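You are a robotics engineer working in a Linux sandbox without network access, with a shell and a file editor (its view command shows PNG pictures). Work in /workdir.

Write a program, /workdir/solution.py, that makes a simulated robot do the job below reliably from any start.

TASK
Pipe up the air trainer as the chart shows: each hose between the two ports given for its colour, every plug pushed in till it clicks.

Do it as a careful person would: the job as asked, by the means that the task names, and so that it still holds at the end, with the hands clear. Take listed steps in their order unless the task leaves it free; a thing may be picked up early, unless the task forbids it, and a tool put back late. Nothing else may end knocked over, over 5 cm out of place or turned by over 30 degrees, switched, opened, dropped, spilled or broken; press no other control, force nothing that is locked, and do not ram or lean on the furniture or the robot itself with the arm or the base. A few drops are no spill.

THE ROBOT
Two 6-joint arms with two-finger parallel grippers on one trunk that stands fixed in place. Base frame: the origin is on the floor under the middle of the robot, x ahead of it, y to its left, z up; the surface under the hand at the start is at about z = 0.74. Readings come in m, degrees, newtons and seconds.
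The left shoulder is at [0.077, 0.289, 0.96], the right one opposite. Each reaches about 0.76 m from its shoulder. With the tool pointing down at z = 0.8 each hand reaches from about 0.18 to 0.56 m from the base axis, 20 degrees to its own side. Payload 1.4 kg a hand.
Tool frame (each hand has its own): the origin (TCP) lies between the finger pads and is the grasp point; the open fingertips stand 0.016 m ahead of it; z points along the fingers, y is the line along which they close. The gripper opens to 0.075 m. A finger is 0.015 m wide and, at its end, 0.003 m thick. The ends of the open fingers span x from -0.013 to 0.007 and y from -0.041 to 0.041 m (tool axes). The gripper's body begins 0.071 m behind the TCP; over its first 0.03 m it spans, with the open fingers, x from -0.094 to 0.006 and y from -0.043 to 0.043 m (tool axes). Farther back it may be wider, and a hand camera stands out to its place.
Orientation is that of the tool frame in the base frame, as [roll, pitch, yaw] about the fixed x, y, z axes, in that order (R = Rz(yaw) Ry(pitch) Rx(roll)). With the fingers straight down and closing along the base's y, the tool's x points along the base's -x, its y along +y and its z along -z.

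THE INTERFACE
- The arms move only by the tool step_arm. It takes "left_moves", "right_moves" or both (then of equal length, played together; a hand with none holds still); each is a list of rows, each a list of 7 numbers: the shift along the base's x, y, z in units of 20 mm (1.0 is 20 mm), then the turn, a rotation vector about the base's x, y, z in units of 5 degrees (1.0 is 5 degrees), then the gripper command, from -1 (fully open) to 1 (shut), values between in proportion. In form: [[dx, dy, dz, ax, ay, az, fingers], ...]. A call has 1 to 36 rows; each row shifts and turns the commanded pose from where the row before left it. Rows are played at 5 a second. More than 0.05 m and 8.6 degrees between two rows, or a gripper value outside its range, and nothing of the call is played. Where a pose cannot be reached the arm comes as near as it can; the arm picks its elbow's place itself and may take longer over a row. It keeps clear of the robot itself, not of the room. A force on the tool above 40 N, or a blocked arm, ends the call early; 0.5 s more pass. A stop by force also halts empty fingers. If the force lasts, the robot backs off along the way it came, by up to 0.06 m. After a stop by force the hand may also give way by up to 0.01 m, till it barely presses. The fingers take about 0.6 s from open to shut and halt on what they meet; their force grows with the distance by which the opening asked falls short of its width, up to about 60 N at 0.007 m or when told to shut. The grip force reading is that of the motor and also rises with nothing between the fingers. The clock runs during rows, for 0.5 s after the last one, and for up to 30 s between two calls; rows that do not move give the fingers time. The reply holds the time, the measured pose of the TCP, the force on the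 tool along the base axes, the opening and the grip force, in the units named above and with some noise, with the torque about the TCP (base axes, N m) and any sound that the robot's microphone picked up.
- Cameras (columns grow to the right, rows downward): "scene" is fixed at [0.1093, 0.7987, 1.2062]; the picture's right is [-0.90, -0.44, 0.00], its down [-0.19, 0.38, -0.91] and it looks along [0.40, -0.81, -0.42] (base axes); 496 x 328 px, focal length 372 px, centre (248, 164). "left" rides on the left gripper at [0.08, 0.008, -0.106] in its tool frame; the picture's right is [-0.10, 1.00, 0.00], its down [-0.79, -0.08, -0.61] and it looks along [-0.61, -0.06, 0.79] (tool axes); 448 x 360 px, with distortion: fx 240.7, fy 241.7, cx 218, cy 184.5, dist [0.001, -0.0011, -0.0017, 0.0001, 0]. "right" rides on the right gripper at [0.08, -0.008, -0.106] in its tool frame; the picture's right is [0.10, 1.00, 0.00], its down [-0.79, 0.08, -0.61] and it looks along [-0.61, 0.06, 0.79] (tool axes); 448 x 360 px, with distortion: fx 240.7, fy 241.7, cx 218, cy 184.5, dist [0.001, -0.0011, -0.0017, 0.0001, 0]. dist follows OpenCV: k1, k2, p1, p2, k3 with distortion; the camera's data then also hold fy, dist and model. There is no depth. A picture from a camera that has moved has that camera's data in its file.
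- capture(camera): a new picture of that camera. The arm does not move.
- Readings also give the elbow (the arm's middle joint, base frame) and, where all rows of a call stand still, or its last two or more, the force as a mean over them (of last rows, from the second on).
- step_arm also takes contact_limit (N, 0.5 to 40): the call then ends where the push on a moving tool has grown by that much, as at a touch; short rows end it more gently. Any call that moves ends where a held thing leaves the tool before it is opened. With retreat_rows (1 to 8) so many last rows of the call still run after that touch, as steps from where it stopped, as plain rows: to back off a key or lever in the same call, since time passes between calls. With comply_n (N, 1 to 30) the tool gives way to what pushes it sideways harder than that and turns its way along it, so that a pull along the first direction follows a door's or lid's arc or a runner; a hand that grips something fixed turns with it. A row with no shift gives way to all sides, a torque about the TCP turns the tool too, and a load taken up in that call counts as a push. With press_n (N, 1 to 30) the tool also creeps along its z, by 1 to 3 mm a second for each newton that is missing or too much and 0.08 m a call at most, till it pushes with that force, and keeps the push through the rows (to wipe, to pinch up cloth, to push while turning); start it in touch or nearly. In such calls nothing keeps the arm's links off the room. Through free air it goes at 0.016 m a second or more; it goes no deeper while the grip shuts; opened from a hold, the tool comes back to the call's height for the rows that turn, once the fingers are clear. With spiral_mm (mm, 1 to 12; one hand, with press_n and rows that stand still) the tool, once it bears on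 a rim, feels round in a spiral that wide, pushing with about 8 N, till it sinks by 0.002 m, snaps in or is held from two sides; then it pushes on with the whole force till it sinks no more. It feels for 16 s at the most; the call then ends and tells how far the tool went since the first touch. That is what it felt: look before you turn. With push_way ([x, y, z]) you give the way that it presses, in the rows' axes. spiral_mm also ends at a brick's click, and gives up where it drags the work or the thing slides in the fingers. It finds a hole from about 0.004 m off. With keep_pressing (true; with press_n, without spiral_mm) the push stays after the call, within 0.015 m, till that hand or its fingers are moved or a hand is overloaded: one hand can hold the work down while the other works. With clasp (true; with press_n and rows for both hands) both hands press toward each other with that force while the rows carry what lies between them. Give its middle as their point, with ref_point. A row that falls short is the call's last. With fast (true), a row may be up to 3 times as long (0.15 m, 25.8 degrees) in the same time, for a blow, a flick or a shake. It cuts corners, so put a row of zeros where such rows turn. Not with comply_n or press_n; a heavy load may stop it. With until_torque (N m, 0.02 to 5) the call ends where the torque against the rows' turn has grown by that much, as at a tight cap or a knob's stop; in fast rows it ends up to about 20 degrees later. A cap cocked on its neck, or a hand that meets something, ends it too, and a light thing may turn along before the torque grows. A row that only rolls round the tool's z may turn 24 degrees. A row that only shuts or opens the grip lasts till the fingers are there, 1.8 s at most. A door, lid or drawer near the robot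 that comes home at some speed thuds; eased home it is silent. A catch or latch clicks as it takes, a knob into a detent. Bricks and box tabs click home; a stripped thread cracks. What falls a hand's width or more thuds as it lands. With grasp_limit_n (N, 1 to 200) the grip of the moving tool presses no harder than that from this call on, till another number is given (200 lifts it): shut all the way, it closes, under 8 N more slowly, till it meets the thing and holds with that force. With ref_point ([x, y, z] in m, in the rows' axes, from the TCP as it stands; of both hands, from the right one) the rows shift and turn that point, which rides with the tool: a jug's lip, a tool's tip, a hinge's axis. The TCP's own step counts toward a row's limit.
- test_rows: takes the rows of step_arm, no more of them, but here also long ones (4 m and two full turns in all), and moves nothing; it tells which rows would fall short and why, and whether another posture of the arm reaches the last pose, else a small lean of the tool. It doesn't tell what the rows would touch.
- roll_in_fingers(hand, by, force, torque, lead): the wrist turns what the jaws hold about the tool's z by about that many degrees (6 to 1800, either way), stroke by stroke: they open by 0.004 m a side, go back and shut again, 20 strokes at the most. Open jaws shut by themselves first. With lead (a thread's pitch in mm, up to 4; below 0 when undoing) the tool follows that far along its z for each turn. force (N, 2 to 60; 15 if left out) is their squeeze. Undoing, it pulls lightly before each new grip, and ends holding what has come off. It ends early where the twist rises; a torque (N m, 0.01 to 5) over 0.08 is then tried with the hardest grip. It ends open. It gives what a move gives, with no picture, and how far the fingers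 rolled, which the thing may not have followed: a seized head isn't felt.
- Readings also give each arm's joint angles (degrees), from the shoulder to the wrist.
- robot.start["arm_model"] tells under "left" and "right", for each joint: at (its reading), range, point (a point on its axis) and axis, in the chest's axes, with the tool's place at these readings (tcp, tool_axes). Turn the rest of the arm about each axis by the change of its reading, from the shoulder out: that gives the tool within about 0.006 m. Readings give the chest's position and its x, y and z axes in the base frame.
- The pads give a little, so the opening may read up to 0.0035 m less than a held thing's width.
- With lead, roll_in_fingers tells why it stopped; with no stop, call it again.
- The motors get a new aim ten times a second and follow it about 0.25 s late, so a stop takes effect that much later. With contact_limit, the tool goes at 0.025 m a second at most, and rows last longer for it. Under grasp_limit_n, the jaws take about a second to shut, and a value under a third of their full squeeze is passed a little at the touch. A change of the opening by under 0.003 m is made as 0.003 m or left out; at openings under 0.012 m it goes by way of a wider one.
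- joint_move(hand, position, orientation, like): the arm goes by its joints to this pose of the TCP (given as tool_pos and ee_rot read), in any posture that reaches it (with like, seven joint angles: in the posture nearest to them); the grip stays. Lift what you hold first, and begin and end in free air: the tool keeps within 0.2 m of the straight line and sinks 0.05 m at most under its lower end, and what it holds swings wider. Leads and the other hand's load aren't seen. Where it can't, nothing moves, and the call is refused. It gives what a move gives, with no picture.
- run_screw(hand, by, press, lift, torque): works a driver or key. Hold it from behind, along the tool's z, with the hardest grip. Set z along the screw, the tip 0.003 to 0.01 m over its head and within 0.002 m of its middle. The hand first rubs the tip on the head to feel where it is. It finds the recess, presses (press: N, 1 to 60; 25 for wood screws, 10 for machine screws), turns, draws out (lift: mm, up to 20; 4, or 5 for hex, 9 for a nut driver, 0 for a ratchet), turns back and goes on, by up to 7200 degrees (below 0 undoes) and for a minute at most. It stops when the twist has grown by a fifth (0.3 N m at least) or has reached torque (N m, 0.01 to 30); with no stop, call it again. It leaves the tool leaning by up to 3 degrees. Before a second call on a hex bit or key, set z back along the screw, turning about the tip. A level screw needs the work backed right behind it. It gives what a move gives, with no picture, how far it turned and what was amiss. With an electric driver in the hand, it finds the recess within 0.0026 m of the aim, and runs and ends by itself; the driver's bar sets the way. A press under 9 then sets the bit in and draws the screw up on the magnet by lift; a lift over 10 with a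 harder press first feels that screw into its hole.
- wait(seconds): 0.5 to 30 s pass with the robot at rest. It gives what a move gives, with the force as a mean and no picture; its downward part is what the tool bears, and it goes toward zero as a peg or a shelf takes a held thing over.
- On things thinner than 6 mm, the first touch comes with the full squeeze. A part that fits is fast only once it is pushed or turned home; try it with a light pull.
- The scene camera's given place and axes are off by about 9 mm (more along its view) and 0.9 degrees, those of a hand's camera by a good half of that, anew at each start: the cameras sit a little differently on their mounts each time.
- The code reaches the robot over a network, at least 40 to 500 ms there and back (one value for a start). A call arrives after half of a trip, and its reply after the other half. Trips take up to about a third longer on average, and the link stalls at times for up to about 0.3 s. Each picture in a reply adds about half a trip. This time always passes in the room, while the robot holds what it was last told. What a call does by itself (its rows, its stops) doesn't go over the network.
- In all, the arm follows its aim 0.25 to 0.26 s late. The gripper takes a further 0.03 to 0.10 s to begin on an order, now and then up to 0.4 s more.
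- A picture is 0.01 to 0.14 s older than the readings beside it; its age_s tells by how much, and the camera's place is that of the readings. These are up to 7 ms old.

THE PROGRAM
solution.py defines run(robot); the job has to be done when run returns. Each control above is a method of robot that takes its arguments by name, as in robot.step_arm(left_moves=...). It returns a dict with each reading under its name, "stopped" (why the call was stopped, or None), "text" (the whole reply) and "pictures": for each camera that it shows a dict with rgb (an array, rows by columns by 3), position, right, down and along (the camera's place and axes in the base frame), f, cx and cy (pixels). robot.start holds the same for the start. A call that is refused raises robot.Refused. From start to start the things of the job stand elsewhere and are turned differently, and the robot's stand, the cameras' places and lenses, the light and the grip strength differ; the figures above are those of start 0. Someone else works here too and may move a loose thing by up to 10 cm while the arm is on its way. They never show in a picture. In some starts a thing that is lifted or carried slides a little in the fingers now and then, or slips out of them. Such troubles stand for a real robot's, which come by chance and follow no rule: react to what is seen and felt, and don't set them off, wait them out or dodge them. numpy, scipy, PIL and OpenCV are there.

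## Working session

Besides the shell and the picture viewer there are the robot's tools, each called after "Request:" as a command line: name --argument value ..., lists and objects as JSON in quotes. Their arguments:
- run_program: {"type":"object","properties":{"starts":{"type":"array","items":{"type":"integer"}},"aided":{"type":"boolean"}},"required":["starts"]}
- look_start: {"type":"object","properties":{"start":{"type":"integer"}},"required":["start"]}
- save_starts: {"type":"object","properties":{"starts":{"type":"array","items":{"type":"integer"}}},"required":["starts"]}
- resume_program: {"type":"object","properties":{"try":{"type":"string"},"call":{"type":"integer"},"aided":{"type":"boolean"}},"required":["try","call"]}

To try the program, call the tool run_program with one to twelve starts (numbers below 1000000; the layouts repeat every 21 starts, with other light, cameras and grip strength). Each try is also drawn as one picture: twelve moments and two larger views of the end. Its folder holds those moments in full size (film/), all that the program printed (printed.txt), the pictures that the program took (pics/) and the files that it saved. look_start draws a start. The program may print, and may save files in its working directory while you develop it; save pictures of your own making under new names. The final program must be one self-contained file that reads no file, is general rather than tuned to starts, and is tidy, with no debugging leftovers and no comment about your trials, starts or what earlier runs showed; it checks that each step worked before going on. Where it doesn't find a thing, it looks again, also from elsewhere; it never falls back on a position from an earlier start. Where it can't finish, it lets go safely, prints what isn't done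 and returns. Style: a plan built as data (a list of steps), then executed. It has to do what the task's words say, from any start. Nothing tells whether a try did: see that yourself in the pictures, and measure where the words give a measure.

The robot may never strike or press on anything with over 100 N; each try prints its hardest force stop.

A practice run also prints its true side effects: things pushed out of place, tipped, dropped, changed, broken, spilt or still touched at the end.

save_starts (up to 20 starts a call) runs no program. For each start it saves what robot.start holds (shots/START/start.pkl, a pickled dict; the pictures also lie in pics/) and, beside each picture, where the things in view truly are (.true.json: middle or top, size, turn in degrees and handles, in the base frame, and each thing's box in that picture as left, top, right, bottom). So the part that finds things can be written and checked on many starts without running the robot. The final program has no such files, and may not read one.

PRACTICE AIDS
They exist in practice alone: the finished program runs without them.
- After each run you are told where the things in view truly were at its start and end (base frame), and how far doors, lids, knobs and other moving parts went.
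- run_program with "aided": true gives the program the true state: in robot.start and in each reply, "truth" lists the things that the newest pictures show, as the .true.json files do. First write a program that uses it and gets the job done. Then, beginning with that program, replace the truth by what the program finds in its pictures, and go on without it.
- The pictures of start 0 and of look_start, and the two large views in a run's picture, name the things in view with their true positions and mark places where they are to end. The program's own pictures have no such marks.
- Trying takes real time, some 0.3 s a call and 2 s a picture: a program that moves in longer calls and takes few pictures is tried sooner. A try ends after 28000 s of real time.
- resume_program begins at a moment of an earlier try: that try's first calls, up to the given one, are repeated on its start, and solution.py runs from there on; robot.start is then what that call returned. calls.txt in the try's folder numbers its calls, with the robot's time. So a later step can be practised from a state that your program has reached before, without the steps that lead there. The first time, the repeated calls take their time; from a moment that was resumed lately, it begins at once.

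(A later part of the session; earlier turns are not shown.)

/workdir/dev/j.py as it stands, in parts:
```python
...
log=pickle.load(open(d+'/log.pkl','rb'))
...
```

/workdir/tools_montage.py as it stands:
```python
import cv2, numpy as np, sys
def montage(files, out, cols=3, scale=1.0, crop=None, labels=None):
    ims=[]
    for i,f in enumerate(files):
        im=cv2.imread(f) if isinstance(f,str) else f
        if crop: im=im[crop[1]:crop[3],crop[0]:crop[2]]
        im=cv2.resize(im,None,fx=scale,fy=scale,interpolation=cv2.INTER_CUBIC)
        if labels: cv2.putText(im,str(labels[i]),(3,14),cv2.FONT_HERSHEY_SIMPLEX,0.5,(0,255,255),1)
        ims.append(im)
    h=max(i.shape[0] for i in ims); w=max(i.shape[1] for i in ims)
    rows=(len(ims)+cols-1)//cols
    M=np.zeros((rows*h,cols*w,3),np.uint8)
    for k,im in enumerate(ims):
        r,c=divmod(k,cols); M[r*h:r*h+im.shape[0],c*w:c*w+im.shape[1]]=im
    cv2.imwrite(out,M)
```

```bash
cd /workdir && cat dev/debug.py; echo ------; cat dev/faults.py; echo ------; cat dev/ed.py; echo -----; cat dev/lib.py; echo ----; cat dev/t_plan.py; ls dev; ls runs | tail -30; df -h . | tail -1
```

```text
# ---- development wrapper
import pickle, time, traceback, functools, sys
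class Spy:
    def __init__(s, robot):
        s.r, s.start, s.Refused = robot, robot.start, robot.Refused
        s.log = [('start', {}, robot.start)]; s.t = robot.start.get('t'); s.truth = robot.start.get('truth') or []; s.t0 = time.time(); s.last=robot.start
    def __getattr__(s, name):
        def call(**kw):
            try: r = getattr(s.r, name)(**kw)
            except s.Refused as e:
                say('   REFUSED', str(e)[:200]); raise
            s.log.append((name, kw, {k: v for k, v in r.items() if k != 'pictures'})); s.reply = r
            if 't' in r: s.t = r['t']; s.last=r
            if r.get('truth'): s.truth = r['truth']
            h = [l for l in r['text'].split('\n') if 'heard' in l or 'out of reach' in l]
            if h or (r.get('stopped') and 'contact_limit' not in kw): say('   !', sys._getframe(2).f_code.co_name, [x[:150] for x in h], (r.get('stopped') or '')[:150])
            if len(s.log) > MAXCALLS: raise KeyboardInterrupt
            return r
        return call
MAXCALLS = 1200
FAILS = []; MAXFAILS = 6
SPY = None
OUT = []; VIEWS = open('views.pkl', 'wb'); TRACE = open('trace.txt', 'w'); pr = lambda p: p and (p.p, p.R); PENDING = []
def say(*a):
    OUT.append('%d %.0fs ' % (len(SPY.log) - 1, SPY.t) + ' '.join(str(x) for x in a))
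def fmt(x):
    if isinstance(x, Hand): return x.side
    if isinstance(x, Grasp): return 'G(%.2f %s %s lean %d turn %d)' % (x.merit, x.hand.side, fmt(x.plug), x.lean, x.turn)
    if isinstance(x, Pose): return 'P(%.0f %.0f %.0f az%.0f el%.0f)' % (*(x.p * 1e3), azimuth(x.R[:, 2]), np.degrees(np.arccos(abs(x.R[2,2])-1e-12)))
    if isinstance(x, dict): return '{' + ' '.join(fmt(k) + ':' + fmt(v) for k, v in x.items()) + '}'
    if isinstance(x, np.ndarray) and x.ndim == 1: return str((x * 1e3).round(1).tolist())
    if isinstance(x, np.ndarray): return 'R'
    if isinstance(x, View): return ''
    if isinstance(x, float): return '%.4g' % x
    if isinstance(x, (list, tuple)): return '[' + ' '.join(fmt(v) for v in x) + ']'
    return str(x)
COL = ['red']
def plugs():
    return ' '.join('<%s t%s>' % (' '.join('%.0f' % (c * 1e3) for c in t['centre']), t.get('tilt')) for t in SPY.truth if t['name'] == COL[0] + ' hose plug')
def holds(job):
    out=[]
    for h in job.hands:
        if h.held:
            p=job.rig.true(h)*h.held
            out.append('%s(%s t%.0f a%.0f g%.1f)'%(h.side[0].upper(),' '.join('%.0f'%c for c in p([0,0,.025])*1e3),np.degrees(np.arccos(np.clip(p.R[2,2],-1,1))),angle_of(h.held),h.gap*1e3))
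    return ' '.join(out)
TOP = {step[0] for stage in PLAN for step in stage} | {'find_trainer'}
def trace(cls, name, before=False):
    f = getattr(cls, name, None)
    if f is None: return
    @functools.wraps(f)
    def g(self, *a, **k):
        if name in TOP and a and a[0] in CHART: COL[0] = a[0]
        n0 = len(SPY.log); mark = len(OUT)
        if before: say('>', name, *[fmt(x) for x in a])
        try: r = f(self, *a, **k)
        except Trouble as e:
            say('X', name, e, holds(self), plugs())
            if name in TOP and sys._getframe(1).f_code.co_name == 'carry_out':
                FAILS.append('%s: %s' % (name, e))
                if len(FAILS) >= MAXFAILS: raise KeyboardInterrupt
            raise
        if before and len(SPY.log) == n0: del OUT[mark:]; return r
        say('<', name, '' if before else fmt([x for x in a if isinstance(x,(Hand,str))]), '=', fmt(r), holds(self), plugs())
        return r
    setattr(cls, name, g)
for n in TOP | set('take_hanging let_hang pick_up unplug'.split()): trace(Job, n, True)
for n in 'feel_in push sink tip_offset approach standby straddle pull_out close_on side_grasp at_rest line_up'.split(): trace(Job, n)
_hose_at = hose_at
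def hose_at(views, colour, guess):
    r = _hose_at(views, colour, guess); say('  hose', fmt(guess), fmt(r - guess)); return r
_sight = Rig.sight
def sight(self, hand, view, fit):
    c = view.camera; _sight(self, hand, view, fit); d = c.offset_to(view.camera); e = view.camera.offset_to(self.board() * fit.pose.inv())
    say('  sight', hand.side, '%.2f %d' % (fit.share, fit.count), 'ok' if view.trainer else 'REJECTED', fmt(d[:3]), np.degrees(d[3:]).round(1), 'left', fmt(e[:3]), np.degrees(e[3:]).round(1))
Rig.sight = sight
_capture = Rig.capture
def capture(self, hand):
    flush(); v = _capture(self, hand); PENDING.append((len(SPY.log) - 1, hand.side, v, SPY.reply, hand.held, self.mount(hand), self.board(), sys._getframe(1).f_code.co_name + '<' + sys._getframe(2).f_code.co_name, COL[0])); return v
def flush():
    for i, s, v, r, h, m, b, w, c in PENDING: pickle.dump(dict(i=i, side=s, pic=r['pictures'][s], gap=v.gap, cam=pr(v.camera), truth=r.get('truth'), held=pr(h), mount=pr(m), board=pr(b), trainer=pr(v.trainer), who=w, colour=c), VIEWS)
    PENDING.clear(); VIEWS.flush()
Rig.capture = capture
_play = Rig.play
def play(self, aims, **o):
    r = _play(self, aims, **o)
    caller = sys._getframe(1).f_code.co_name
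    hand = next(iter(aims))
    if caller in ('push', 'touch_down'): say('    ', caller, fmt(self.true(hand).p), 'F', SPY.last[hand.side + '_contact_force'], plugs())
    return r
Rig.play = play
_run = run
def run(robot):
    global SPY
    SPY = Spy(robot)
    try:
        _run(SPY)
    except KeyboardInterrupt:
        say('limit')
    except Exception:
        say(traceback.format_exc()); print(OUT[-1][-600:])
    finally:
        import resource; say('real %.0f' % (time.time() - SPY.t0), 'MB %.0f' % (resource.getrusage(0).ru_maxrss / 1e3))
        TRACE.write('\n'.join(OUT) + '\n'); TRACE.close(); flush()
        pickle.dump([(n, kw, {k: v for k, v in r.items() if k != 'pictures'}) if i else (n, kw, r) for i, (n, kw, r) in enumerate(SPY.log)], open('log.pkl', 'wb'))
        print(OUT[-1])
------


# ---- development only: the fingers let go on purpose, to try the recovery
FAULT = {}
def fault(job, kind, colour):
    if not FAULT:
        h = int(sum(abs(x) for x in SPY.start['left_joint angles']) * 10 + 0.5)
        FAULT.update(kind=KINDS[h % len(KINDS)], colour=list(CHART)[h // len(KINDS) % 4]); say('FAULT plan', FAULT)
    if (kind, colour) == (FAULT['kind'], FAULT['colour']):
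        FAULT['kind'] = 'done'
        for hand in job.hands:
            if hand.held: say('FAULT', kind, hand.side); job.rig.grip(hand, 0.03); job.rig.grip(hand, 0)
KINDS = ['second', 'whole']
_press_home = Job.press_home
def press_home(self, colour, port):
    try: _press_home(self, colour, port)
    except Trouble as e: raise
    fault(self, 'second', colour)
Job.press_home = press_home
_take_hanging = Job.take_hanging
def take_hanging(self, hand, colour):
    fault(self, 'whole', colour); _take_hanging(self, hand, colour)
Job.take_hanging = take_hanging
------
class Ed:
    def __init__(s,f): s.f=f; s.s=open(f).read()
    def rep(s,a,b,cnt=1):
        assert s.s.count(a)>=1,a
        assert cnt==0 or s.s.count(a)==1,('many',a)
        s.s=s.s.replace(a,b)
    def between(s,a,b,new):
        i=s.s.index(a); j=s.s.index(b,i) if b else len(s.s)
        s.s=s.s[:i]+new+s.s[j:]
    def save(s): open(s.f,'w').write(s.s)
-----
import sys,glob,pickle,json,time,os
os.chdir('/workdir'); sys.path.insert(0,'/workdir')
from tools_montage import montage
def load_src(ns,upto='z'):
    for f in sorted(glob.glob('src/*.py')):
        if os.path.basename(f)[0]<=upto: exec(compile(open(f).read(),f,'exec'),ns)
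def log_pics(path):
    """(name, hand, picture, last reading, truth)"""
    L=pickle.load(open(path,'rb')); last=L[0][2]; out=[]
    for i,(n,kw,r) in enumerate(L):
        if 'left_tool_pos' in r: last=r
        for h,p in r.get('pictures',{}).items():
            if h!='scene': out.append((path.split('/')[1]+'_%d%s'%(i,h[0]),h,p,last,r.get('truth')))
    return out
def unpickle(path):
    f=open(path,'rb')
    while True:
        try: d=pickle.load(f)
        except EOFError: return
        yield from (d if isinstance(d,list) else [d])
def get_views(run):
    out={}
    for d in unpickle(run+'/views.pkl'):
        v=View(d['pic'],d['gap']); v.camera=Pose(*d['cam']); v.truth=d['truth']; v.raw=d['pic']['rgb']; out[d['i']]=v
        for k in ('held','mount','board','trainer'): setattr(v,k,d.get(k) and Pose(*d[k]))
        v.who=d.get('who'); v.colour=d.get('colour'); v.side=d['side']; v.i=d['i']
    return out
def draw_plug(v,plugs,zoom=4,half=40,at=None):
    im=cv2.resize(np.ascontiguousarray(v.raw[...,::-1]),None,fx=zoom,fy=zoom,interpolation=cv2.INTER_CUBIC)
    for p in plugs:
        loc=v.camera.inv()*p
        for q in list(PLUG.outline(v,loc)[1])+list(v.pixels(loc([[0,0,0],[0,0,0.05]]))):
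            cv2.circle(im,tuple(int(round((c+.5)*zoom-.5)) for c in q),1,(255,255,255),-1)
    if half is None: return im
    c=v.pixels(v.camera.inv()(plugs[0](MIDDLE) if at is None else at)); x,y=(np.clip(c,half,v.size-half)*zoom).astype(int)
    return im[y-half*zoom:y+half*zoom,x-half*zoom:x+half*zoom]
----
exec(open('/workdir/dev/lib.py').read()); load_src(globals())
import types
s=pickle.load(open('shots/0/start.pkl','rb'))
job=Job(types.SimpleNamespace(start=s)); rig=job.rig
for y0 in (-0.05,0.1):
    job.rig.estimate[1]=y0; job.plugged={}
    print('y0',y0)
    for colour,ports in CHART.items():
        for k,port in enumerate(ports):
            h=job.hand_for(colour,port); o=job.other(h); txt='%-17s'%port
            for a in (54,62,66):
                h.held=o.held=in_fingers(a,.008,.036)
                az=job.approach(h,port); pose=upright(h.held,job.port(port)-UP*.01,az)
                sh,saz=job.steep_grasp(h,port,az); txt+=' |a%d az %d free %.0f steep a%.0f az%.0f'%(a,az,1e3*job.clearance(pose,.03),angle_of(sh),saz)
                if k==0:
                    sb=job.standby(o,pose+UP*.018,colour); txt+=' apart %.0f clear %.0f'%(1e3*hands_apart(sb,pose),1e3*job.clearance(sb+UP*-.03,.02))
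            print('  ',txt)
            job.plugged[port]=True
    print([(lambda g:(round(angle_of(g[0])),int(g[1])))(job.steep_grasp(job.hand_for(c,p),p,-40*job.hand_for(c,p).outward)) for c in CHART for p in CHART[c]])
for colour in ('green','blue'):
  for h in job.hands:
    o=job.other(h)
    for a in (22,54,80,110):
        h.held=in_fingers(a,.008,.032); hp=job.holding_pose(h,colour); spot=job.hang_spot(); q,room=rig.joints(h,hp)
        R=tool(-20*o.outward,57); R2=tool(-80*o.outward,57)
        sp=np.r_[h.arm.base[:2]+[.4,0],spot[2]]; hi=job.holding_pose(h,colour,sp,0)
        print(colour,h.side,a,hp.p.round(3),np.degrees(q).round(),round(room),(hp.R@h.held.R[:,2]).round(2),'apart',[round(1e3*hands_apart(Pose(spot-R@[.018,0,0],R),hp)) for R in (R,R2)],'lift',np.degrees(rig.joints(h,hi)[0]).round(),round(rig.joints(h,hi)[1]))
ba0.py
ba1.py
base.py
body.py
cal_board.py
debug.py
e1.py
e2.py
e3.py
e4.py
e5.py
e6.py
e7.py
e8.py
e9.py
ed.py
ekf_ba.py
ekf_cache.py
ekf_try.py
el.py
faults.py
feel.py
hang.py
j.py
kin.py
lib.py
m.py
model0.pkl
model0.py
oor.py
overpush.py
press.py
probe_body.py
probe_push.py
reach.py
reach2.py
replay.py
sinks.py
sum.py
t.py
t1.py
t2.py
t3.py
t4.py
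t5.py
t_aim.py
t_board.py
t_cal.py
t_cal2.py
t_edge.py
t_false.py
t_fit.py
t_hang.py
t_hang2.py
t_inhand.py
t_lying.py
t_mem.py
t_plan.py
t_plug.py
t_reach.py
t_reach3.py
t_room.py
t_share.py
t_side.py
t_tips.py
t_v.py
takes.py
tug.py
021_start15
021_start22
021_start24
022_start1075
022_start113
022_start1181
022_start1287
022_start220
022_start326
022_start434
022_start541
022_start647
022_start753
022_start860
022_start968
023_start0
024_start0
025_start0
026_start1075
026_start113
026_start2101
026_start220
026_start3157
026_start43
026_start434
026_start45
026_start49
026_start5259
026_start6313
026_start647
/dev/vda        252G  6.1G   76G   8% /
```

```bash
cd /workdir && python3 dev/sum.py 026 2>&1 | cut -c1-220 | head -120
```

```text
== 026_start43

 18 pick_up red: L t11a58 R t14a54 |69 pl....T[-1.1,1.6,-2.9]p...T-8.6 |93 prp*p |107 pl...T[-1.4,-1.6,-4.1]p...T-8.9 |127 prp*p
 140 pick_up blue: R t4a58 L t15a54 |196 pl.....T[0.3,-0.4,-4.0]p...T-9.3 |219 prp*pp !234:! play [] stopped in row 15 (right hand): the arm was blocked; p !236:! play ["right hand out of reach, approached as far as the 
 276 pick_up yellow: L t5a54 R t20a54 |337 pl....T[0.6,0.0,-3.8]p.p.p...F-11.8.p.p...F[-8.4,-11.2,-7.0].p.p...T[0.6,0.1,-4.0]p.p.p.p.p.p...T-7.2 |426 prppppppppppp*p !467:! play ["right hand out of reach, approached as f
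 500 pick_up green: R t4a54 L t17a58 |549 pl......T[1.6,0.9,-3.4]p...T-9.7 |577 pr*p !586:! play [] stopped in row 14 (right hand): the arm was blocked; p !588:at 42 N p |591 pl..T[-3.9,3.6,-3.8]p.p.p.p.p...T-8.8 |625 pr
== 026_start45
372 565s limit

 18 pick_up red:
   X 20 fetch the red plug does not lie as expected
   
 20 pick_up red: L t6a67 R t16a54 |79 pl...T[0.8,-0.7,-2.9]p...T-6.4 |101 prp*ppp |119 pl...T[-4.5,-4.2,-3.6]p.p...T-10.1 |144 prp*p
 156 pick_up blue: R t2a58 L t18a58 |220 pl...T[0.4,-0.8,-2.8]p...T-8.5 |239 prp*p |253 pl........F[5.5,-4.1,-2.4].p...F[-10.4,6.0,-7.9].p.p........T[7.4,-5.7,-3.9]p.p...T-8.4 |331 pr
   X 339 press_home the fingers missed the blue plug
    |339 pr
   X 347 press_home the fingers missed the blue plug
    |347 pr
   X 356 press_home the fingers missed the blue plug
    |356 pr
   X 364 press_home the fingers missed the blue plug
    |364 pr
   X 372 press_home the fingers missed the blue plug
    [372 565s real 2019 MB 151]
== 026_start49

 18 pick_up red: L t5a54 R t14a54 |74 pl.....T[0.6,0.0,-3.1]p...T-8.7 |101 prp*p |113 pl..T[-1.2,-1.8,-3.7]p...T-8.4 |134 prp*p
 148 pick_up blue: R t4a54 L t22a54 |206 pl..T[-7.5,-3.7,-10.1]p...F-9.9.p.p...F[-7.2,-12.6,-6.6].p....T[2.3,3.0,-4.0]p...T-8.1 |268 prpp*pp !284:! play [] stopped in row 15 (right hand): the arm was blocked; p !286:! pl
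 332 pick_up yellow: L t7a54 R t23a54 |400 pl....T[-5.2,-9.1,-7.4]p...T-9.4 |424 pr
   X 428 press_home the yellow plug is not in main valve OUT
    R t30a54 |453 pl..T[-0.5,-2.4,-3.3]p...T-10.1 |474 prp*p !486:at 40 N  |487 pl..T[0.2,0.3,-2.9]p...T-9.3 |505 prpp*p
 519 pick_up green: R t9a54 L t21a54 |571 pl......T[0.7,-0.1,-3.7]p.p.p...T-10.1 |605 pr*p !616:! play [] stopped in row 15 (right hand): the arm was blocked; p !618:at 41 N p !620:! play ["right hand out of reach, appro
== 026_start113

 18 pick_up red: L t7a66 R t17a54 |78 pl......T[3.0,-2.4,-3.7]p.p.p...T-8.2 |113 prp*p |127 pl.....T[1.7,1.0,-3.2]p.p...T-8.9 |158 prp*p
 170 pick_up blue: R t3a58 L t19a54 |242 pl......T[1.6,2.3,-3.4]p...T-8.5 |268 prp*ppp |286 pl.....T[1.3,-0.1,-3.5]p...T-8.6 |310 prp*p
 322 pick_up yellow: L t6a54 R t22a54 |384 pl......T[1.1,1.3,-3.6]p...T-8.8 |410 prp*p |424 pl...T[1.2,-0.0,-2.9]p...T-9.1 |447 prp*p
 459 pick_up green: R t20a54 L t22a54 |510 pl...T[0.2,-0.3,-2.8]p...T-8.4 |531 prp*ppp |547 pl......T[1.3,-0.2,-3.6]p...T-8.4 |576 prp*p [589 908s real 3491 MB 157]
== 026_start220
679 968s limit

 18 pick_up red:
   X 20 fetch the red plug does not lie as expected
   
 20 pick_up red: L t5a54 R t19a54 |82 pl...T[-0.7,1.4,-3.7]p...T-8.2 |101 prp*p |115 pl...T[0.3,0.2,-3.0]p.p.p...T-9.6 |145 prpp*p
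 160 pick_up blue: R t2a58 L t21a58 |240 pl......T[0.3,0.7,-4.6]p...T-8.9 |265 prp*p |279 pl..T[-3.6,3.4,-2.9]p.p.p...T-9.2 |305 prp*p
 319 pick_up yellow: L t5a66 R t17a54 |383 pl.....F[3.9,4.5,0.1]...F[-12.1,-14.0,-8.9].p.p......T[-4.7,8.2,-9.4]p...F-9.7.p......F[3.1,3.5,0.3].
   X 466 plug_in the yellow plug did not go into main valve OUT
    |466 pl.....F[3.5,4.6,0.9]......F[0.5,-1.4,1.1]...T[-1.9,1.0,-3.7]p...T-9.9 |523 prpppppp !544:at 40 N  !551:! play [] stopped in row 2 (right hand): the arm was blocked;  
   X 551 press_home an arm was stopped while it was lining up
    |551 pr !559:! play [] stopped in row 3 (right hand): the arm was blocked;  ppppppp*p |586 pl.....T[1.2,-0.7,-2.9]p.p.p...F-23.2.p.p.p.p.
   X 634 plug_in the yellow plug is not in the fingers
   
 634 unplug yellow:.p.p.p.p.p. !665:heard: pop p. !668:at 40 N 
   X 668 hand_over an arm was stopped on its way
   
   X 679 hand_over the hanging yellow plug is not to be seen
    [679 968s real 3998 MB 164]
== 026_start434

 18 pick_up red: L t5a54 R t15a54 |73 pl......T[-0.1,-0.1,-3.1]p...T-8.8 |99 prp*pp !111:at 42 N p |114 pl.....T[2.2,1.4,-4.5]p...T-8.6 |138 prp*p
 151 pick_up blue: R t8a58 L t20a54 |260 pl......T[0.7,0.8,-4.3]p...T-9.0 |289 prpp*p |305 pl.....T[0.3,-0.3,-3.7]p.p.p.p...T-8.5 |340 prp*p
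 353 pick_up yellow: L t8a66 R t22a54 |415 pl.....T[0.5,0.3,-3.5]p...T-8.6 |441 prp*p |451 pl...T[-0.1,0.0,-2.9]p.p.p...F-17.0.p.p......T[-2.5,1.8,-4.2]p.p.p...F-17.0.p.p....T[4.5,-2.5,-4.6]p.p.p.p. !549:at 59 N p.p...T-
 574 pick_up green: R t23a54 L t18a54 |628 pl..T[-2.5,-2.5,-3.3]p.p...T-8.0 |650 prp*p |662 pl..T[-1.5,1.2,-3.7]p...T-8.4 |682 pr*p [693 976s real 3954 MB 160]
== 026_start647

 18 pick_up red: L t11a58 R t10a54 |64 pl.....T[-0.2,0.8,-3.3]p...T-8.4 |88 prp*ppp |104 pl....T[1.3,0.8,-3.5]p...T-8.5 |128 prp*p
 141 pick_up blue: R t10a54 L t22a66 |187 pl..T[-0.8,-2.2,-3.8]p...T-8.5 |204 prpppppppppp*p |242 pl......T[2.2,-1.2,-3.4]p.p...T-8.6 |273 prp*p
 285 pick_up yellow: L t7a54 R t15a54 |355 pl......T[-0.7,-1.4,-3.5]p...T-9.0 |383 prp*p |397 pl....T[0.6,-0.2,-3.6]p...T-9.9 |419 pr*p
 431 pick_up green: R t6a66 L t18a54 |478 pl...T[-1.4,-1.5,-3.2]p.p...T-9.1 |500 pr*p |512 pl....T[-0.8,1.1,-4.0]p...T-9.5 |537 prp*p [552 914s real 3412 MB 157]
== 026_start1075

 18 pick_up red: L t7a66 R t19a54 |69 pl.....T[0.9,-0.2,-3.5]p.p...T-8.1 |96 prp*pp !111:at 41 N p |114 pl....T[1.1,-0.0,-3.2]p.p.p...T-9.8 |143 prp*p
 156 pick_up blue: R t3a62 L t16a54 |232 pl.......T[1.3,1.4,-3.1]p.p...T-8.2 |266 prppppppppppppp*p |315 pl...T[0.1,0.7,-3.7]p.p.p.p...T-7.9 |347 prp*p
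 359 pick_up yellow: L t8a54 R t22a54 |412 pl...T[0.6,-0.7,-3.9]p..*.T-13.2 |435 pr |436 pl...T[1.2,-0.2,-3.0]p.p...F-7.5.p.p...F[-10.4,8.8,-9.8].p.p...T[1.2,-0.1,-4.6]p.p. !506:at 44 N p.p...T-10.2 |516 prp*p
 530 pick_up green: R t24a54 L t19a54 |581 pl....T[-1.5,-2.2,-3.9]p.*..T-14.7 |606 pr |607 pl....T[0.7,0.1,-3.2]p.p...T-7.9 |635 prp*p [650 1023s real 3969 MB 161]
== 026_start2101

 18 pick_up red: L t11a62 R t11a54 |71 pl....T[-2.0,3.3,-3.1]p...T-9.3 |93 prp*p |104 pl..T[-2.3,-2.3,-3.7]p.p...T-9.0 |129 prp*p
 140 pick_up blue: R t4a58 L t15a55 |194 pl.......T[0.7,0.6,-3.5]p.p.p...T-8.1 |231 prpppppp !251:! play ["right hand out of reach, approached as far as the arm 
   X 260 press_home the fingers missed the blue plug
    |260 prpppp*pp !279:! play [] stopped in row 16 (right hand): the arm was blocked; p |282 pl....T[0.7,-0.0,-3.4]p...T-9.0 |307 prp*p
 321 pick_up yellow: L t7a54 R t15a54 |374 pl..........F[1.4,2.1,-0.8]...T[-8.1,-6.5,-8.2]p...F-9.4.p.p...T[1.0,0.8,-3.0]p.p.p...T-7.9 |456 prp*pp !470:! play [] stopped in row 15 (right hand): the arm was blocked; p !47
 504 pick_up green: R t5a54 L t17a54 |559 pl.....T[1.7,1.0,-3.2]p...T-9.5 |583 pr*p !592:! play [] stopped in row 15 (right hand): the arm was blocked; p !594:at 43 N p |597 pl...T[-1.7,2.0,-3.1]p.p.p...T-8.4 |628 prpp*p
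== 026_start3157

 18 pick_up red: L t3a54 R t14a54 |67 pl.....T[-0.8,1.0,-3.8]p...T-8.5 |94 prp*p |108 pl...T[-0.9,-1.5,-3.4]p.p...T-8.7 |134 prp*p
 148 pick_up blue: R t3a58 L t22a62 |233 pl......T[0.3,-1.2,-4.0]p...T-9.3 |262 prp*pp !276:! play [] stopped in row 15 (right hand): the arm was blocked; p !278:! play ["right hand out of reach, approached as far as the
 313 pick_up yellow: L t8a54 R t20a54 |362 pl.......T[0.0,-1.1,-3.6]p...T-12.0 |392 pr*p !403:at 40 N  |404 pl....T[0.3,-0.0,-3.5]p.p...T-9.0 |433 prp*p
 447 pick_up green: R t9a54 L t22a54 |497 pl......T[0.4,-0.3,-3.6]p...T-9.2 |525 prp*p !537:! play [] stopped in row 15 (right hand): the arm was blocked; p !539:at 41 N p !541:! play ["right hand out of reach, approache
== 026_start5259
566 904s limit

 18 pick_up red: L t11a59 R t13a55 |78 pl......T[1.0,-0.8,-3.7]p...T-8.6 |104 prp*ppp |120 pl...T[-2.1,-2.3,-3.1]p.p...T-8.3 |145 prp*p
 158 pick_up blue: R t3a62 L t15a54 |227 pl.....T[0.3,-1.6,-3.0]p...T-8.7 |254 prp*p |268 pl.......T[0.7,-0.1,-4.0]p...T-8.5 |299 pr*p
 311 pick_up yellow: L t7a54 R t16a54 |377 pl.....T[-0.3,-1.3,-3.3]p...T-9.2 |402 pr*p |414 pl....T[0.5,-0.1,-4.1]p...T-9.0 |439 pr*p
 451 pick_up green: R t25
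   X 479 hand_over the fingers missed the green plug
    R t23
   X 500 hand_over the fingers missed the green plug
    R t24
   X 520 hand_over the fingers missed the green plug
    R t26
   X 544 hand_over the fingers missed the green plug
    R t24
   X 564 hand_over the fingers missed the green plug
    !566:! play ['left hand out of reach, approached as far as the arm  
   X 566 put_down an arm was stopped on its way
    [566 904s real 3386 MB 158]
== 026_start6313

 18 pick_up red: L t5a54 R t15a54 |83 pl.....T[0.6,-0.7,-3.1]p...T-8.6 |106 prp*p |119 pl...T[0.6,0.1,-3.0]p.p.p...T-9.9 |148 prp*p
 161 pick_up blue: R t3a58 L t19a54 |232 pl.......T[1.1,1.8,-3.7]p.p.p...T-8.7 |267 prpp*p |283 pl.......T[1.4,-0.9,-3.5]p.p.p...T-10.2 |320 pr*p
 329 pick_up yellow: L t6a54 R t19a54 |384 pl......T[0.7,0.5,-2.8]p.p...T-7.9 |416 prp*p |430 pl....T[-0.6,0.6,-3.2]p...T-9.2 |454 pr*p
 465 pick_up green:
   X 467 fetch the green plug does not lie as expected
   
 467 pick_up green: R t6a66 L t11a54 |534 pl...T[-0.2,-0.6,-3.1]p.p.p...F-9.7.p...F[-10.2,-8.3,-8.4].p........F[8.0,6.1,-2.2].p...T[-6.2,-6.5,-8.2]p.p...F-19.4.p.p.
   X 636 plug_in the green plug did not go into button IN
    |636 pl..F[-9.1,-6.5,-8.0].p.p...F[-8.6,-8.9,-8.2].p.p...T[-4.5,1.2,-7.8]p.p...F-8.2.p.p...T[-7.4,-6.9,-8.2]p.p...F-19.6.p.p.p.
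```

```bash
cd /workdir && cat dev/t_aim.py; cat dev/j.py; python3 - <<'E'
import pickle
L=pickle.load(open('runs/026_start43/log.pkl','rb'))
for i in (233,234,235,236,237,588):
    n,kw,r=L[i]; print(i,n,{k:(len(v) if isinstance(v,list) else v) for k,v in kw.items()}); print(r['text'][:900]); print()
E
```

```text
exec(open('/workdir/dev/lib.py').read()); load_src(globals())
def rd(r,s): return Pose(r[s+'_tool_pos'],Rotation.from_euler('xyz',r[s+'_ee_rot'],degrees=True).as_matrix())
run=sorted(glob.glob('runs/'+sys.argv[1]+'*'))[-1]; log=pickle.load(open(run+'/log.pkl','rb'))
aim={s:rd(log[0][2],s) for s in('left','right')}; arm={s:Arm(log[0][2],s) for s in aim}
S=sys.argv[2]; acc=[]
def flush():
    if acc: print('     n',len(acc),'mean',np.mean(acc,0).round(1),'sd',np.std(acc,0).round(1)); acc.clear()
for i,(n,kw,r) in enumerate(log):
    if n!='step_arm': continue
    moved={}
    for s in aim:
        m=np.array(kw.get(s+'_moves',[]))
        if not len(m): continue
        a0=aim[s]
        for row in m: aim[s]=Pose(aim[s].p+row[:3]*.02,rotv(np.radians(row[3:6]*5))@aim[s].R)
        moved[s]=norm(aim[s].p-a0.p)
        short=r['stopped'] or (moved[s]>0 and 'out of reach' in r['text'])
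        if "row's line" in r['text']:
            line=unit(aim[s].p-a0.p); aim[s]=aim[s]+line*dot(rd(r,s).p-aim[s].p,line)
        elif short: aim[s]=rd(r,s)
    R=rd(r,S); res=np.r_[(R.p-aim[S].p)*1e3,np.degrees(logr(R.R@aim[S].R.T))]
    if r['stopped'] or 'out of reach' in r['text']:
        flush(); print(i,list(moved),res.round(1),(r['stopped'] or 'oor')[:200])
    elif moved.get(S,0)>0.06 and len(kw[S+'_moves'])>5 and R.p[2]>0.85: acc.append(res)
flush()
import pickle,sys,glob,numpy as np
d=sorted(glob.glob('/workdir/runs/%s*'%sys.argv[1]))[-1]
log=pickle.load(open(d+'/log.pkl','rb'))
a,b=map(int,sys.argv[2].split('-')); s=sys.argv[3]
for i in range(a,b+1):
    n,kw,r=log[i]
    if n=='capture': continue
    m=np.array(kw.get(s+'_moves',[[0]*7]))
    print(i,n,len(m),'d',(m[:,:3].sum(0)*20).round(0),(m[:,3:6].sum(0)*5).round(0),'p',(np.array(r[s+'_tool_pos'])*1e3).round(0),r[s+'_ee_rot'],'q',r[s+'_joint angles'],'F',r[s+'_contact_force'],'t',r['t'])
    if len(sys.argv)>4: print('    ',r['text'].split('\n')[0:3])
233 step_arm {'right_moves': 7}
t: 420.8
left_tool_pos: [0.5309, 0.2531, 0.9032]
left_ee_rot: [-177.5, 51.2, 158.8]
left_contact_force: [-0.1, -0.6, -0.2]
left_wrist_torque: [0.01, 0.09, 0.04]
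left_opening: 0.0135
left_grip_force: 53.9
left_joint angles: [0.5, 18.0, 0.0, 114.4, -1.1, 71.6, -13.5]
left_elbow: [0.1613, 0.2992, 1.211]
right_tool_pos: [0.5794, 0.0635, 0.8276]
right_ee_rot: [179.0, 46.9, -136.6]
right_contact_force: [-9.2, -5.1, 16.8]
right_wrist_torque: [-0.29, 0.04, -0.11]
right_opening: 0.0135
right_grip_force: 53.8
right_joint angles: [33.3, 59.8, 0.0, 59.6, 14.3, 81.7, -7.0]
right_elbow: [0.2669, -0.1639, 1.093]
right joints allow a turn about the tool's z of: [120.0, -110.0]
chest position: [-0.0003, -0.0003, 0.9602]
chest axes: [[1.0, 0.0, 0.0005], [0.0, 1.0, 0.0002], [-0.0005, -0.0002, 1.0]]

234 step_arm {'right_moves': 18}
t: 424.6
left_tool_pos: [0.5309, 0.253, 0.9031]
left_ee_rot: [-177.5, 51.2, 158.8]
left_contact_force: [-1.4, 0.3, -0.4]
left_wrist_torque: [0.0, -0.02, 0.01]
left_opening: 0.0135
left_grip_force: 54.2
left_joint angles: [0.5, 18.0, 0.0, 114.4, -1.1, 71.6, -13.5]
left_elbow: [0.1613, 0.2992, 1.211]
right_tool_pos: [0.579, 0.0649, 0.8275]
right_ee_rot: [178.3, 44.2, -137.0]
right_contact_force: [-12.1, -8.0, 14.1]
right_wrist_torque: [-0.18, 0.06, -0.04]
right_opening: 0.0138
right_grip_force: 54.2
right_joint angles: [33.4, 62.3, 0.0, 53.3, 20.8, 81.6, -6.9]
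right_elbow: [0.272, -0.1601, 1.0831]
right joints allow a turn about the tool's z of: [120.0, -110.0]
chest position: [-0.0002, -0.0003, 0.9602]
chest axes: [[1.0, -0.0001, 0.0004], [0.0001, 1.0, 0.0002], [-0.0004, -0.0002, 1.0]]
stops so far: 1
stopped in row 15 (right hand): the arm was blocked; the commanded pose is now the measu

235 step_arm {'right_moves': 1}
t: 425.6
left_tool_pos: [0.5309, 0.2531, 0.9031]
left_ee_rot: [-177.5, 51.2, 158.8]
left_contact_force: [0.0, 1.0, 0.3]
left_wrist_torque: [0.01, -0.02, -0.01]
left_opening: 0.0135
left_grip_force: 53.6
left_joint angles: [0.5, 18.0, 0.0, 114.4, -1.1, 71.6, -13.5]
left_elbow: [0.1613, 0.2992, 1.211]
right_tool_pos: [0.5788, 0.0659, 0.8282]
right_ee_rot: [178.4, 44.3, -136.9]
right_contact_force: [-1.5, -1.3, 15.2]
right_wrist_torque: [-0.16, 0.11, -0.03]
right_opening: 0.0138
right_grip_force: 54.3
right_joint angles: [33.5, 62.3, 0.0, 53.2, 20.7, 81.7, -7.0]
right_elbow: [0.272, -0.1601, 1.0831]
right joints allow a turn about the tool's z of: [120.0, -110.0]
chest position: [-0.0002, -0.0002, 0.9602]
chest axes: [[1.0, 0.0, 0.0004], [0.0, 1.0, 0.0001], [-0.0004, -0.0001, 1.0]]
stops so far: 1

236 step_arm {'right_moves': 3}
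t: 428.1
left_tool_pos: [0.5308, 0.2531, 0.903]
left_ee_rot: [-177.5, 51.2, 158.8]
left_contact_force: [-0.2, -0.5, -0.9]
left_mean force: [-0.32, 0.08, -0.14]
left_wrist_torque: [-0.03, 0.01, 0.01]
left_opening: 0.0135
left_grip_force: 53.9
left_joint angles: [0.5, 18.0, 0.0, 114.4, -1.1, 71.6, -13.5]
left_elbow: [0.1613, 0.2992, 1.211]
right_tool_pos: [0.5798, 0.0664, 0.8325]
right_ee_rot: [178.3, 44.8, -136.9]
right_contact_force: [-0.5, 0.1, 0.6]
right_mean force: [-3.69, -2.2, -0.02]
right_wrist_torque: [-0.07, 0.01, -0.02]
right_opening: 0.0258
right_grip_force: 0.1
right_joint angles: [33.4, 62.0, 0.0, 53.1, 20.8, 81.5, -6.9]
right_elbow: [0.2711, -0.1611, 1.084]
right hand out of reach, approached as far as the arm can: row 1 (row 1: the arm can't take that pose from this posture; short by 0.0 m and 4.0 degrees)
right joints allow a turn about the tool's z of: [120.0, -110.0]
che

237 step_arm {'right_moves': 5}
t: 430.0
left_tool_pos: [0.5308, 0.2531, 0.903]
left_ee_rot: [-177.5, 51.2, 158.8]
left_contact_force: [-0.1, -0.1, 0.2]
left_wrist_torque: [0.02, 0.0, -0.02]
left_opening: 0.0135
left_grip_force: 54.4
left_joint angles: [0.5, 18.0, 0.0, 114.4, -1.1, 71.6, -13.5]
left_elbow: [0.1613, 0.2992, 1.211]
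right_tool_pos: [0.5442, 0.035, 0.9218]
right_ee_rot: [177.8, 45.8, -137.5]
right_contact_force: [-0.1, 0.8, -3.6]
right_wrist_torque: [0.0, -0.1, -0.09]
right_opening: 0.0258
right_grip_force: 0.0
right_joint angles: [32.6, 42.9, 0.0, 68.1, 23.9, 80.7, -7.0]
right_elbow: [0.2279, -0.1921, 1.1529]
right joints allow a turn about the tool's z of: [120.0, -110.0]
chest position: [0.0002, -0.0001, 0.9602]
chest axes: [[1.0, 0.0, 0.0], [0.0, 1.0, 0.0], [0.0, 0.0, 1.0]]
stops so far: 1

588 step_arm {'right_moves': 19}
t: 1050.6
left_tool_pos: [0.4161, 0.3023, 0.9074]
left_ee_rot: [-175.4, 54.6, 131.3]
left_contact_force: [-0.4, -0.4, -0.2]
left_wrist_torque: [-0.03, 0.06, 0.01]
left_opening: 0.0129
left_grip_force: 54.0
left_joint angles: [-17.6, 7.4, 0.0, 123.4, 25.6, 39.1, -57.4]
left_elbow: [0.1118, 0.316, 1.222]
right_tool_pos: [0.4715, 0.1856, 0.8252]
right_ee_rot: [178.8, 46.1, -141.2]
right_contact_force: [-4.8, -3.8, 13.8]
right_wrist_torque: [-0.03, 0.02, 0.01]
right_opening: 0.0129
right_grip_force: 53.9
right_joint angles: [51.2, 61.1, 0.0, 57.2, 16.0, 97.7, 8.6]
right_elbow: [0.2182, -0.1042, 1.087]
right joints allow a turn about the tool's z of: [110.0, -130.0]
chest position: [-0.0001, -0.0003, 0.9602]
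chest axes: [[1.0, -0.0001, 0.0003], [0.0001, 1.0, 0.0002], [-0.0003, -0.0002, 1.0]]
stops so far: 4, the hardest at 42 N
stopped in row 12 (right hand): the force on the tool passed its 
```

```bash
cd /workdir && awk '$1>=219 && $1<=250' runs/026_start43/trace.txt | cut -c1-220; cat dev/takes.py; cat dev/t_side.py
```

```text
219 393s < plug_in  = None L(538 253 898 t2 a54 g13.5) <580 64 817 t2> <535 251 898 t3>
219 393s > press_home blue main valve IN
223 398s   sight right 0.76 447 ok [1.1, -0.8, 0.0] [ 0.2 -0.1 -0.3] left [0.2, -0.0, -0.0] [-0.  -0.  -0.1]
226 403s < straddle [right blue main valve IN] = P(583 65 793 az0 el0) L(538 253 898 t2 a54 g13.5) <580 65 817 t1> <535 251 898 t2>
227 404s < close_on [right blue] = None L(538 253 898 t2 a54 g13.5) R(583 65 818 t0 a42 g13.5) <580 65 817 t0> <535 251 898 t2>
228 407s      push [575.7, 59.2, 822.0] F [2.4, 2.4, 17.6] <580 65 817 t1> <535 251 898 t2>
229 409s      push [579.5, 62.2, 829.7] F [4.2, 2.3, 8.9] <580 64 817 t2> <535 251 898 t2>
229 409s < push [right] = None L(538 253 898 t2 a54 g13.5) R(582 64 814 t1 a42 g13.5) <580 64 817 t2> <535 251 898 t2>
230 412s    ! play ['heard: snap'] 
230 412s      push [573.8, 58.9, 814.6] F [6.7, 4.9, 22.5] <580 65 812 t0> <535 251 898 t2>
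231 414s      push [579.9, 62.7, 824.4] F [-8.1, -4.6, 9.0] <580 65 812 t0> <535 251 898 t2>
231 414s < push [right] = None L(538 253 898 t2 a54 g13.5) R(583 65 809 t2 a42 g13.5) <580 65 812 t0> <535 251 898 t2>
231 414s OVERPUSH 30
232 418s      push [572.3, 57.0, 805.7] F [2.6, 2.3, 28.7] <580 65 812 t0> <535 251 899 t2>
233 421s      push [579.9, 62.5, 821.8] F [-9.2, -5.1, 16.8] <580 65 812 t0> <535 251 899 t2>
233 421s < push [right] = None L(538 253 898 t2 a54 g13.5) R(583 65 806 t3 a42 g13.5) <580 65 812 t0> <535 251 899 t2>
233 421s OVERPUSH 35
234 425s    ! play [] stopped in row 15 (right hand): the arm was blocked; the commanded pose is now the measured one
234 425s      push [579.4, 63.8, 822.0] F [-12.1, -8.0, 14.1] <580 65 812 t1> <535 251 899 t2>
235 426s      push [579.2, 64.8, 822.7] F [-1.5, -1.3, 15.2] <580 65 812 t1> <535 251 899 t2>
235 426s < push [right] = None L(538 253 898 t2 a54 g13.5) R(581 67 807 t0 a42 g13.8) <580 65 812 t1> <535 251 899 t2>
236 428s    ! play ["right hand out of reach, approached as far as the arm can: row 1 (row 1: the arm can't take that pose from this posture; short by 0.0 m and 4.0 degree"] 
237 430s < press_home  = None L(538 253 898 t2 a54 g13.5) <580 65 812 t1> <535 251 898 t2>
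237 430s > plug_in blue supply A
237 430s < approach [left supply A] = -40 L(538 253 898 t2 a54 g13.5) <580 65 812 t1> <535 251 898 t2>
240 436s   sight left 0.88 586 ok [-1.7, 1.1, 1.2] [ 0.   0.2 -0.2] left [-0.0, 0.0, 0.0] [0. 0. 0.]
243 441s < line_up [left blue] = None L(574 273 832 t0 a54 g13.5) <580 65 812 t1> <571 272 831 t1>
244 441s   sight left 0.89 566 ok [-0.1, -0.7, -0.1] [ 0.1  0.  -0. ] left [-0.0, -0.1, -0.0] [-0.  0. -0.]
247 445s < line_up [left blue] = None L(578 274 833 t1 a54 g13.5) <580 65 812 t1> <576 273 833 t1>
248 445s   sight left 0.89 539 ok [-0.0, 0.6, 0.1] [-0.  0. -0.] left [0.0, 0.2, 0.1] [ 0. -0. -0.]
248 445s < tip_offset [left supply A] = [0.7, 3.4, 6.6] L(578 274 834 t1 a54 g13.5) <580 65 812 t1> <576 273 833 t1>
250 450s   sight left 0.89 536 ok [1.9, 0.4, -1.1] [-0.1  0.1  0.1] left [0.3, -0.2, -0.6] [-0.1  0.1  0. ]
250 450s < tip_offset [left supply A] = [0.1, 3.1, 0.5] L(578 273 828 t1 a54 g13.5) <580 65 812 t1> <575 272 827 t0>
exec(open('/workdir/dev/lib.py').read()); load_src(globals())
import re
rows=[]
for f in sorted(sum((glob.glob('runs/%s*/trace.txt'%a) for a in sys.argv[1:]),[])):
    pend=None
    for l in open(f):
        TT=lambda: np.array([[float(x) for x in g] for g in re.findall(r'<(\S+) (\S+) (\S+) t',l)])
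        m=re.search(r'  hose (\[.*?\]) (\[.*?\])',l)
        if m: hose=(np.array(eval(m.group(1)))+eval(m.group(2)))/1e3
        m=re.search(r'^(\d+) .*< side_grasp \[(\w+)\] = \[P\((\S+) (\S+) (\S+) az(\S+) el(\d+)\) P\((\S+) (\S+) (\S+) az(\S+) el(\d+)',l)
        if m:
            x,y,z,az,el,px,py,pz,taz,tel=map(float,m.groups()[2:]); axis=heading(az)*np.sin(np.radians(el))+UP*np.cos(np.radians(el))
            tz=heading(taz)*np.sin(np.radians(tel))-UP*np.cos(np.radians(tel)); fr=plug_at(np.array([x,y,z])/1e3+axis*.032,axis,tz)
            ang=np.degrees(np.arccos(-dot(tz,axis))); pose=fr*in_fingers(ang,0.008,0.036).inv()
            T=TT(); before=T[T[:,2].argmin()] if len(T) else None
            pend=(f.split('/')[1],int(m.group(1)),m.group(2)[0],el,ang,dot(hose-pose([-0.094,0,-0.071]),fr.R[:,0])*1e3,dot(hose-pose.p,pose.R[:,1])*1e3,fr,before)
        if 'close_on' in l and pend:
            T=TT(); side=pend[2].upper(); fr,before=pend[-2:]
            if before is not None and len(T):
                after=T[T[:,2].argmin()]; m=re.search(side+r'\((\S+) (\S+) (\S+)',l)
                err=fr.R.T@(after-[float(x) for x in m.groups()]) if m and ' X ' not in l else np.full(3,np.nan)
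                rows.append((*pend[:-2],*(fr.R.T@(after-before)),*err))
            pend=None
for r in sorted(rows,key=lambda r:r[5])[:int(os.environ.get('N',50))]: print('%-15s %4d %s tilt %2.0f a%2.0f palm %3.0f aside %3.0f  moved %4.1f %4.1f %4.1f  err %4.1f %4.1f %4.1f'%r)
R=np.array([r[3:] for r in rows]); print(len(R)); print(np.nanpercentile(R[:,-3],[0,5,25,50,75,95,100]).round(1))
exec(open('/workdir/dev/lib.py').read()); load_src(globals())
import re,types
for f in sorted(sum((glob.glob('runs/%s*/trace.txt'%a) for a in sys.argv[1:]),[])):
    L=pickle.load(open(f.replace('trace.txt','log.pkl'),'rb')); job=Job(types.SimpleNamespace(start=L[0][2])); row=[]
    for l in open(f):
        m=re.search(r'  hose (\[.*?\]) (\[.*?\])',l)
        if m: hose=(np.array(eval(m.group(1)))+eval(m.group(2)))/1e3
        m=re.search(r'^(\d+) .*< side_grasp \[(\w+)\] = \[P\((\S+) (\S+) (\S+) az(\S+) el(\d+)\) P\(.*?az(\S+) el(\d+)',l)
        if m:
            i=int(m.group(1)); h=job.hands[m.group(2)=='right']; x,y,z,az,el,taz,tel=map(float,m.groups()[2:])
            while 'left_tool_pos' not in L[i][2]: i-=1
            for k in job.hands: k.note(L[i][2])
            axis=heading(az)*np.sin(np.radians(el))+UP*np.cos(np.radians(el)); plug=plug_at(np.array([x,y,z])/1e3+axis*.032,axis)
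            try:
                fr,pose=job.side_grasp(h,plug,hose); naz=azimuth(pose.R[:,2])
                row.append('%d>%d/a%d%s'%(-taz*h.outward,-naz*h.outward,round(angle_of(pose.inv()*fr)),''))
            except Trouble: row.append('%d>NONE(x%d el%d az%d)'%(-taz*h.outward,x,el,az))
    print(f.split('/')[1],*row)
```

```bash
cd /workdir && for s in 113 647 3157; do for h in left right; do echo $s $h; python3 dev/t_aim.py 026_start$s $h | cut -c1-170; done; done; grep -l joint_move old/*/* dev/*.py runs/*/calls.txt 2>/dev/null | head; python3 - <<'E'
import pickle
L=pickle.load(open('runs/026_start43/log.pkl','rb'))
for i in (234,588):
    print([l for l in L[i][2]['text'].split('\n') if 'stopped' in l])
E
```

```text
113 left
     n 10 mean [-1.1  0.1 -0.3  0.2  0.4  0.3] sd [2.3 1.4 1.8 0.4 0.4 0.7]
178 ['left'] [-0.6 -0.1  0.  -0.1  0.6 -0.6] stopped in row 6 (left hand): the force on the tool changed by as much as was asked; the commanded pose now lies on the row's
179 ['left'] [-0.7  0.3  0.  -0.1  0.6 -0.6] stopped in row 2 (left hand): the force on the tool changed by as much as was asked; the commanded pose now lies on the row's
     n 12 mean [-0.1  0.8 -3.   0.2  0.6  0.1] sd [1.5 2.1 2.5 0.5 0.3 0.8]
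463 ['left'] [0.5 0.6 0.  0.2 0.5 0.1] stopped in row 6 (left hand): the force on the tool changed by as much as was asked; the commanded pose now lies on the row's line,
     n 8 mean [ 1.2 -0.1 -3.1 -0.   0.5  0. ] sd [1.9 1.3 2.3 0.5 0.6 0.7]
113 right
     n 11 mean [-0.9 -0.2 -1.2 -0.   0.7 -0. ] sd [1.7 1.3 2.9 0.4 0.5 0.6]
178 ['left'] [-2.   1.1  0.1  0.2  0.2  0.5] stopped in row 6 (left hand): the force on the tool changed by as much as was asked; the commanded pose now lies on the row's
179 ['left'] [-2.   1.1  0.1  0.2  0.3  0.5] stopped in row 2 (left hand): the force on the tool changed by as much as was asked; the commanded pose now lies on the row's
     n 12 mean [-2.4  1.8 -1.2 -0.2  0.7  0.2] sd [1.8 1.9 2.5 0.6 0.7 0.9]
463 ['left'] [-1.4  3.1 -0.9  0.6 -0.1  1. ] stopped in row 6 (left hand): the force on the tool changed by as much as was asked; the commanded pose now lies on the row's
     n 5 mean [-1.9  2.3 -1.8 -0.2  0.1  0.9] sd [1.3 1.6 1.4 0.3 0.4 1. ]
647 left
     n 21 mean [ 0.   0.1 -2.3  0.1  0.5  0.1] sd [1.7 1.7 2.7 0.4 0.5 0.8]
436 ['left'] [ 0.3 -0.9  0.  -0.2  0.2 -0.4] stopped in row 6 (left hand): the force on the tool changed by as much as was asked; the commanded pose now lies on the row's
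     n 7 mean [ 1.7 -0.7 -3.1 -0.2  0.6 -0.1] sd [1.8 1.9 2.3 0.6 0.6 0.7]
647 right
     n 22 mean [-0.9  0.2 -1.2 -0.   0.4  0. ] sd [1.9 1.8 2.5 0.5 0.6 0.7]
436 ['left'] [-1.6  0.7 -2.   0.4 -0.5  0.3] stopped in row 6 (left hand): the force on the tool changed by as much as was asked; the commanded pose now lies on the row's
     n 5 mean [-1.2  0.2 -2.   0.1 -0.   0.3] sd [1.5 1.6 2.  0.5 0.7 0.9]
3157 left
     n 5 mean [-2.   0.7  1.   0.2  0.3  0.1] sd [1.2 1.5 0.9 0.2 0.4 0.5]
24 ['right'] [-0.7  1.2  0.1 -0.   0.6  0.5] stopped in row 6 (right hand): the force on the tool changed by as much as was asked; the commanded pose now lies on the row'
     n 6 mean [-0.3  1.6 -1.   0.4  0.8  0.6] sd [2.2 2.4 1.8 0.5 0.5 0.9]
155 ['left'] [-1.7  2.3  0.   0.1  1.1  0.6] stopped in row 6 (left hand): the force on the tool changed by as much as was asked; the commanded pose now lies on the row's
     n 6 mean [-1.   1.7 -4.1 -0.3  0.8  0.5] sd [1.4 1.2 3.5 0.9 0.4 0.6]
276 ['right'] [-3.4  1.7 -2.8  0.1  1.5  0.8] stopped in row 15 (right hand): the arm was blocked; the commanded pose is now the measured one
278 ['right'] [-3.4  1.8 -2.6  0.1  1.5  0.8] oor
     n 5 mean [-3.6  1.9 -3.3  0.6  1.7  0.7] sd [1.  2.  1.7 1.  0.3 0.9]
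403 ['right'] [-4.6  2.5 -4.2  0.7  1.8  0.4] stopped in row 2 (right hand): the force on the tool passed its limit at 40 N (the readings are from after the stop); the co
     n 1 mean [-6.8  5.9 -4.9  1.4  2.2  1.2] sd [0. 0. 0. 0. 0. 0.]
451 ['left'] [-6.4  2.1  0.   0.9  2.2  1.1] stopped in row 6 (left hand): the force on the tool changed by as much as was asked; the commanded pose now lies on the row's
     n 6 mean [-5.   2.8 -3.1  0.8  1.2  1.1] sd [1.6 1.8 2.4 1.2 0.7 1. ]
537 ['right'] [-6.2  4.  -2.4  1.6  1.8  1. ] stopped in row 15 (right hand): the arm was blocked; the commanded pose is now the measured one
539 ['right'] [-6.2  4.2 -2.4  1.7  1.9  1. ] stopped in row 12 (right hand): the force on the tool passed its limit at 41 N (the readings are from after the stop); the c
541 ['right'] [-6.2  4.3 -2.4  1.7  1.9  1. ] oor
     n 1 mean [-7.7  2.2 -2.2  0.9  2.4  0.3] sd [0. 0. 0. 0. 0. 0.]
576 ['left'] [ 4.1 -3.6  5.7  1.6 -0.8 -0.3] oor
591 ['left'] [ 4.9 -1.7  5.1 -0.6 -3.3 -1.6] oor
     n 1 mean [-2.2  4.  -3.3  2.1 -2.8 -2.6] sd [0. 0. 0. 0. 0. 0.]
3157 right
     n 4 mean [-1.5 -0.9  0.3  0.2  0.3 -0.3] sd [1.9 1.1 1.2 0.3 0.6 0.5]
24 ['right'] [-2.6 -0.   0.   0.1  0.4  0.4] stopped in row 6 (right hand): the force on the tool changed by as much as was asked; the commanded pose now lies on the row'
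     n 8 mean [-0.4 -0.  -2.7 -0.2  0.5 -0.2] sd [1.  1.5 2.8 0.3 0.7 0.6]
155 ['left'] [ 0.3  0.4 -2.9 -0.2 -0.5 -0.6] stopped in row 6 (left hand): the force on the tool changed by as much as was asked; the commanded pose now lies on the row's
     n 4 mean [ 0.4  0.4 -2.7  0.3  0.3 -0.9] sd [1.3 1.9 0.8 0.3 0.4 0.8]
276 ['right'] [0. 0. 0. 0. 0. 0.] stopped in row 15 (right hand): the arm was blocked; the commanded pose is now the measured one
278 ['right'] [ 2.6  0.2  4.9  0.9 -0.2 -0.3] oor
     n 9 mean [ -8.   -4.5 -20.1   0.8   0.3   0. ] sd [1.6 1.1 3.3 0.8 1.  0.6]
403 ['right'] [0. 0. 0. 0. 0. 0.] stopped in row 2 (right hand): the force on the tool passed its limit at 40 N (the readings are from after the stop); the commanded pose
     n 1 mean [ 1.2 -1.8 -3.2  0.  -0.3  0.9] sd [0. 0. 0. 0. 0. 0.]
451 ['left'] [ 0.1 -1.5 -3.5  0.2 -0.   0.5] stopped in row 6 (left hand): the force on the tool changed by as much as was asked; the commanded pose now lies on the row's
     n 5 mean [ 0.1 -2.4 -4.2 -0.4  0.2  0.2] sd [2.1 1.8 1.7 0.4 0.4 1. ]
537 ['right'] [0. 0. 0. 0. 0. 0.] stopped in row 15 (right hand): the arm was blocked; the commanded pose is now the measured one
539 ['right'] [0. 0. 0. 0. 0. 0.] stopped in row 12 (right hand): the force on the tool passed its limit at 41 N (the readings are from after the stop); the commanded pos
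541 ['right'] [ 1.9  0.4  5.7  0.1 -0.3  0.6] oor
     n 1 mean [ -3.9  -7.3 -19.1  -0.3  -0.6   0.2] sd [0. 0. 0. 0. 0. 0.]
576 ['left'] [ -4.6  -6.2 -18.9  -0.2  -0.5   0.3] oor
591 ['left'] [ -4.6  -6.2 -18.7  -0.2  -0.5   0.3] oor
['stopped in row 15 (right hand): the arm was blocked; the commanded pose is now the measured one']
['stopped in row 12 (right hand): the force on the tool passed its limit at 42 N (the readings are from after the stop); the commanded pose is now the measured one']
```

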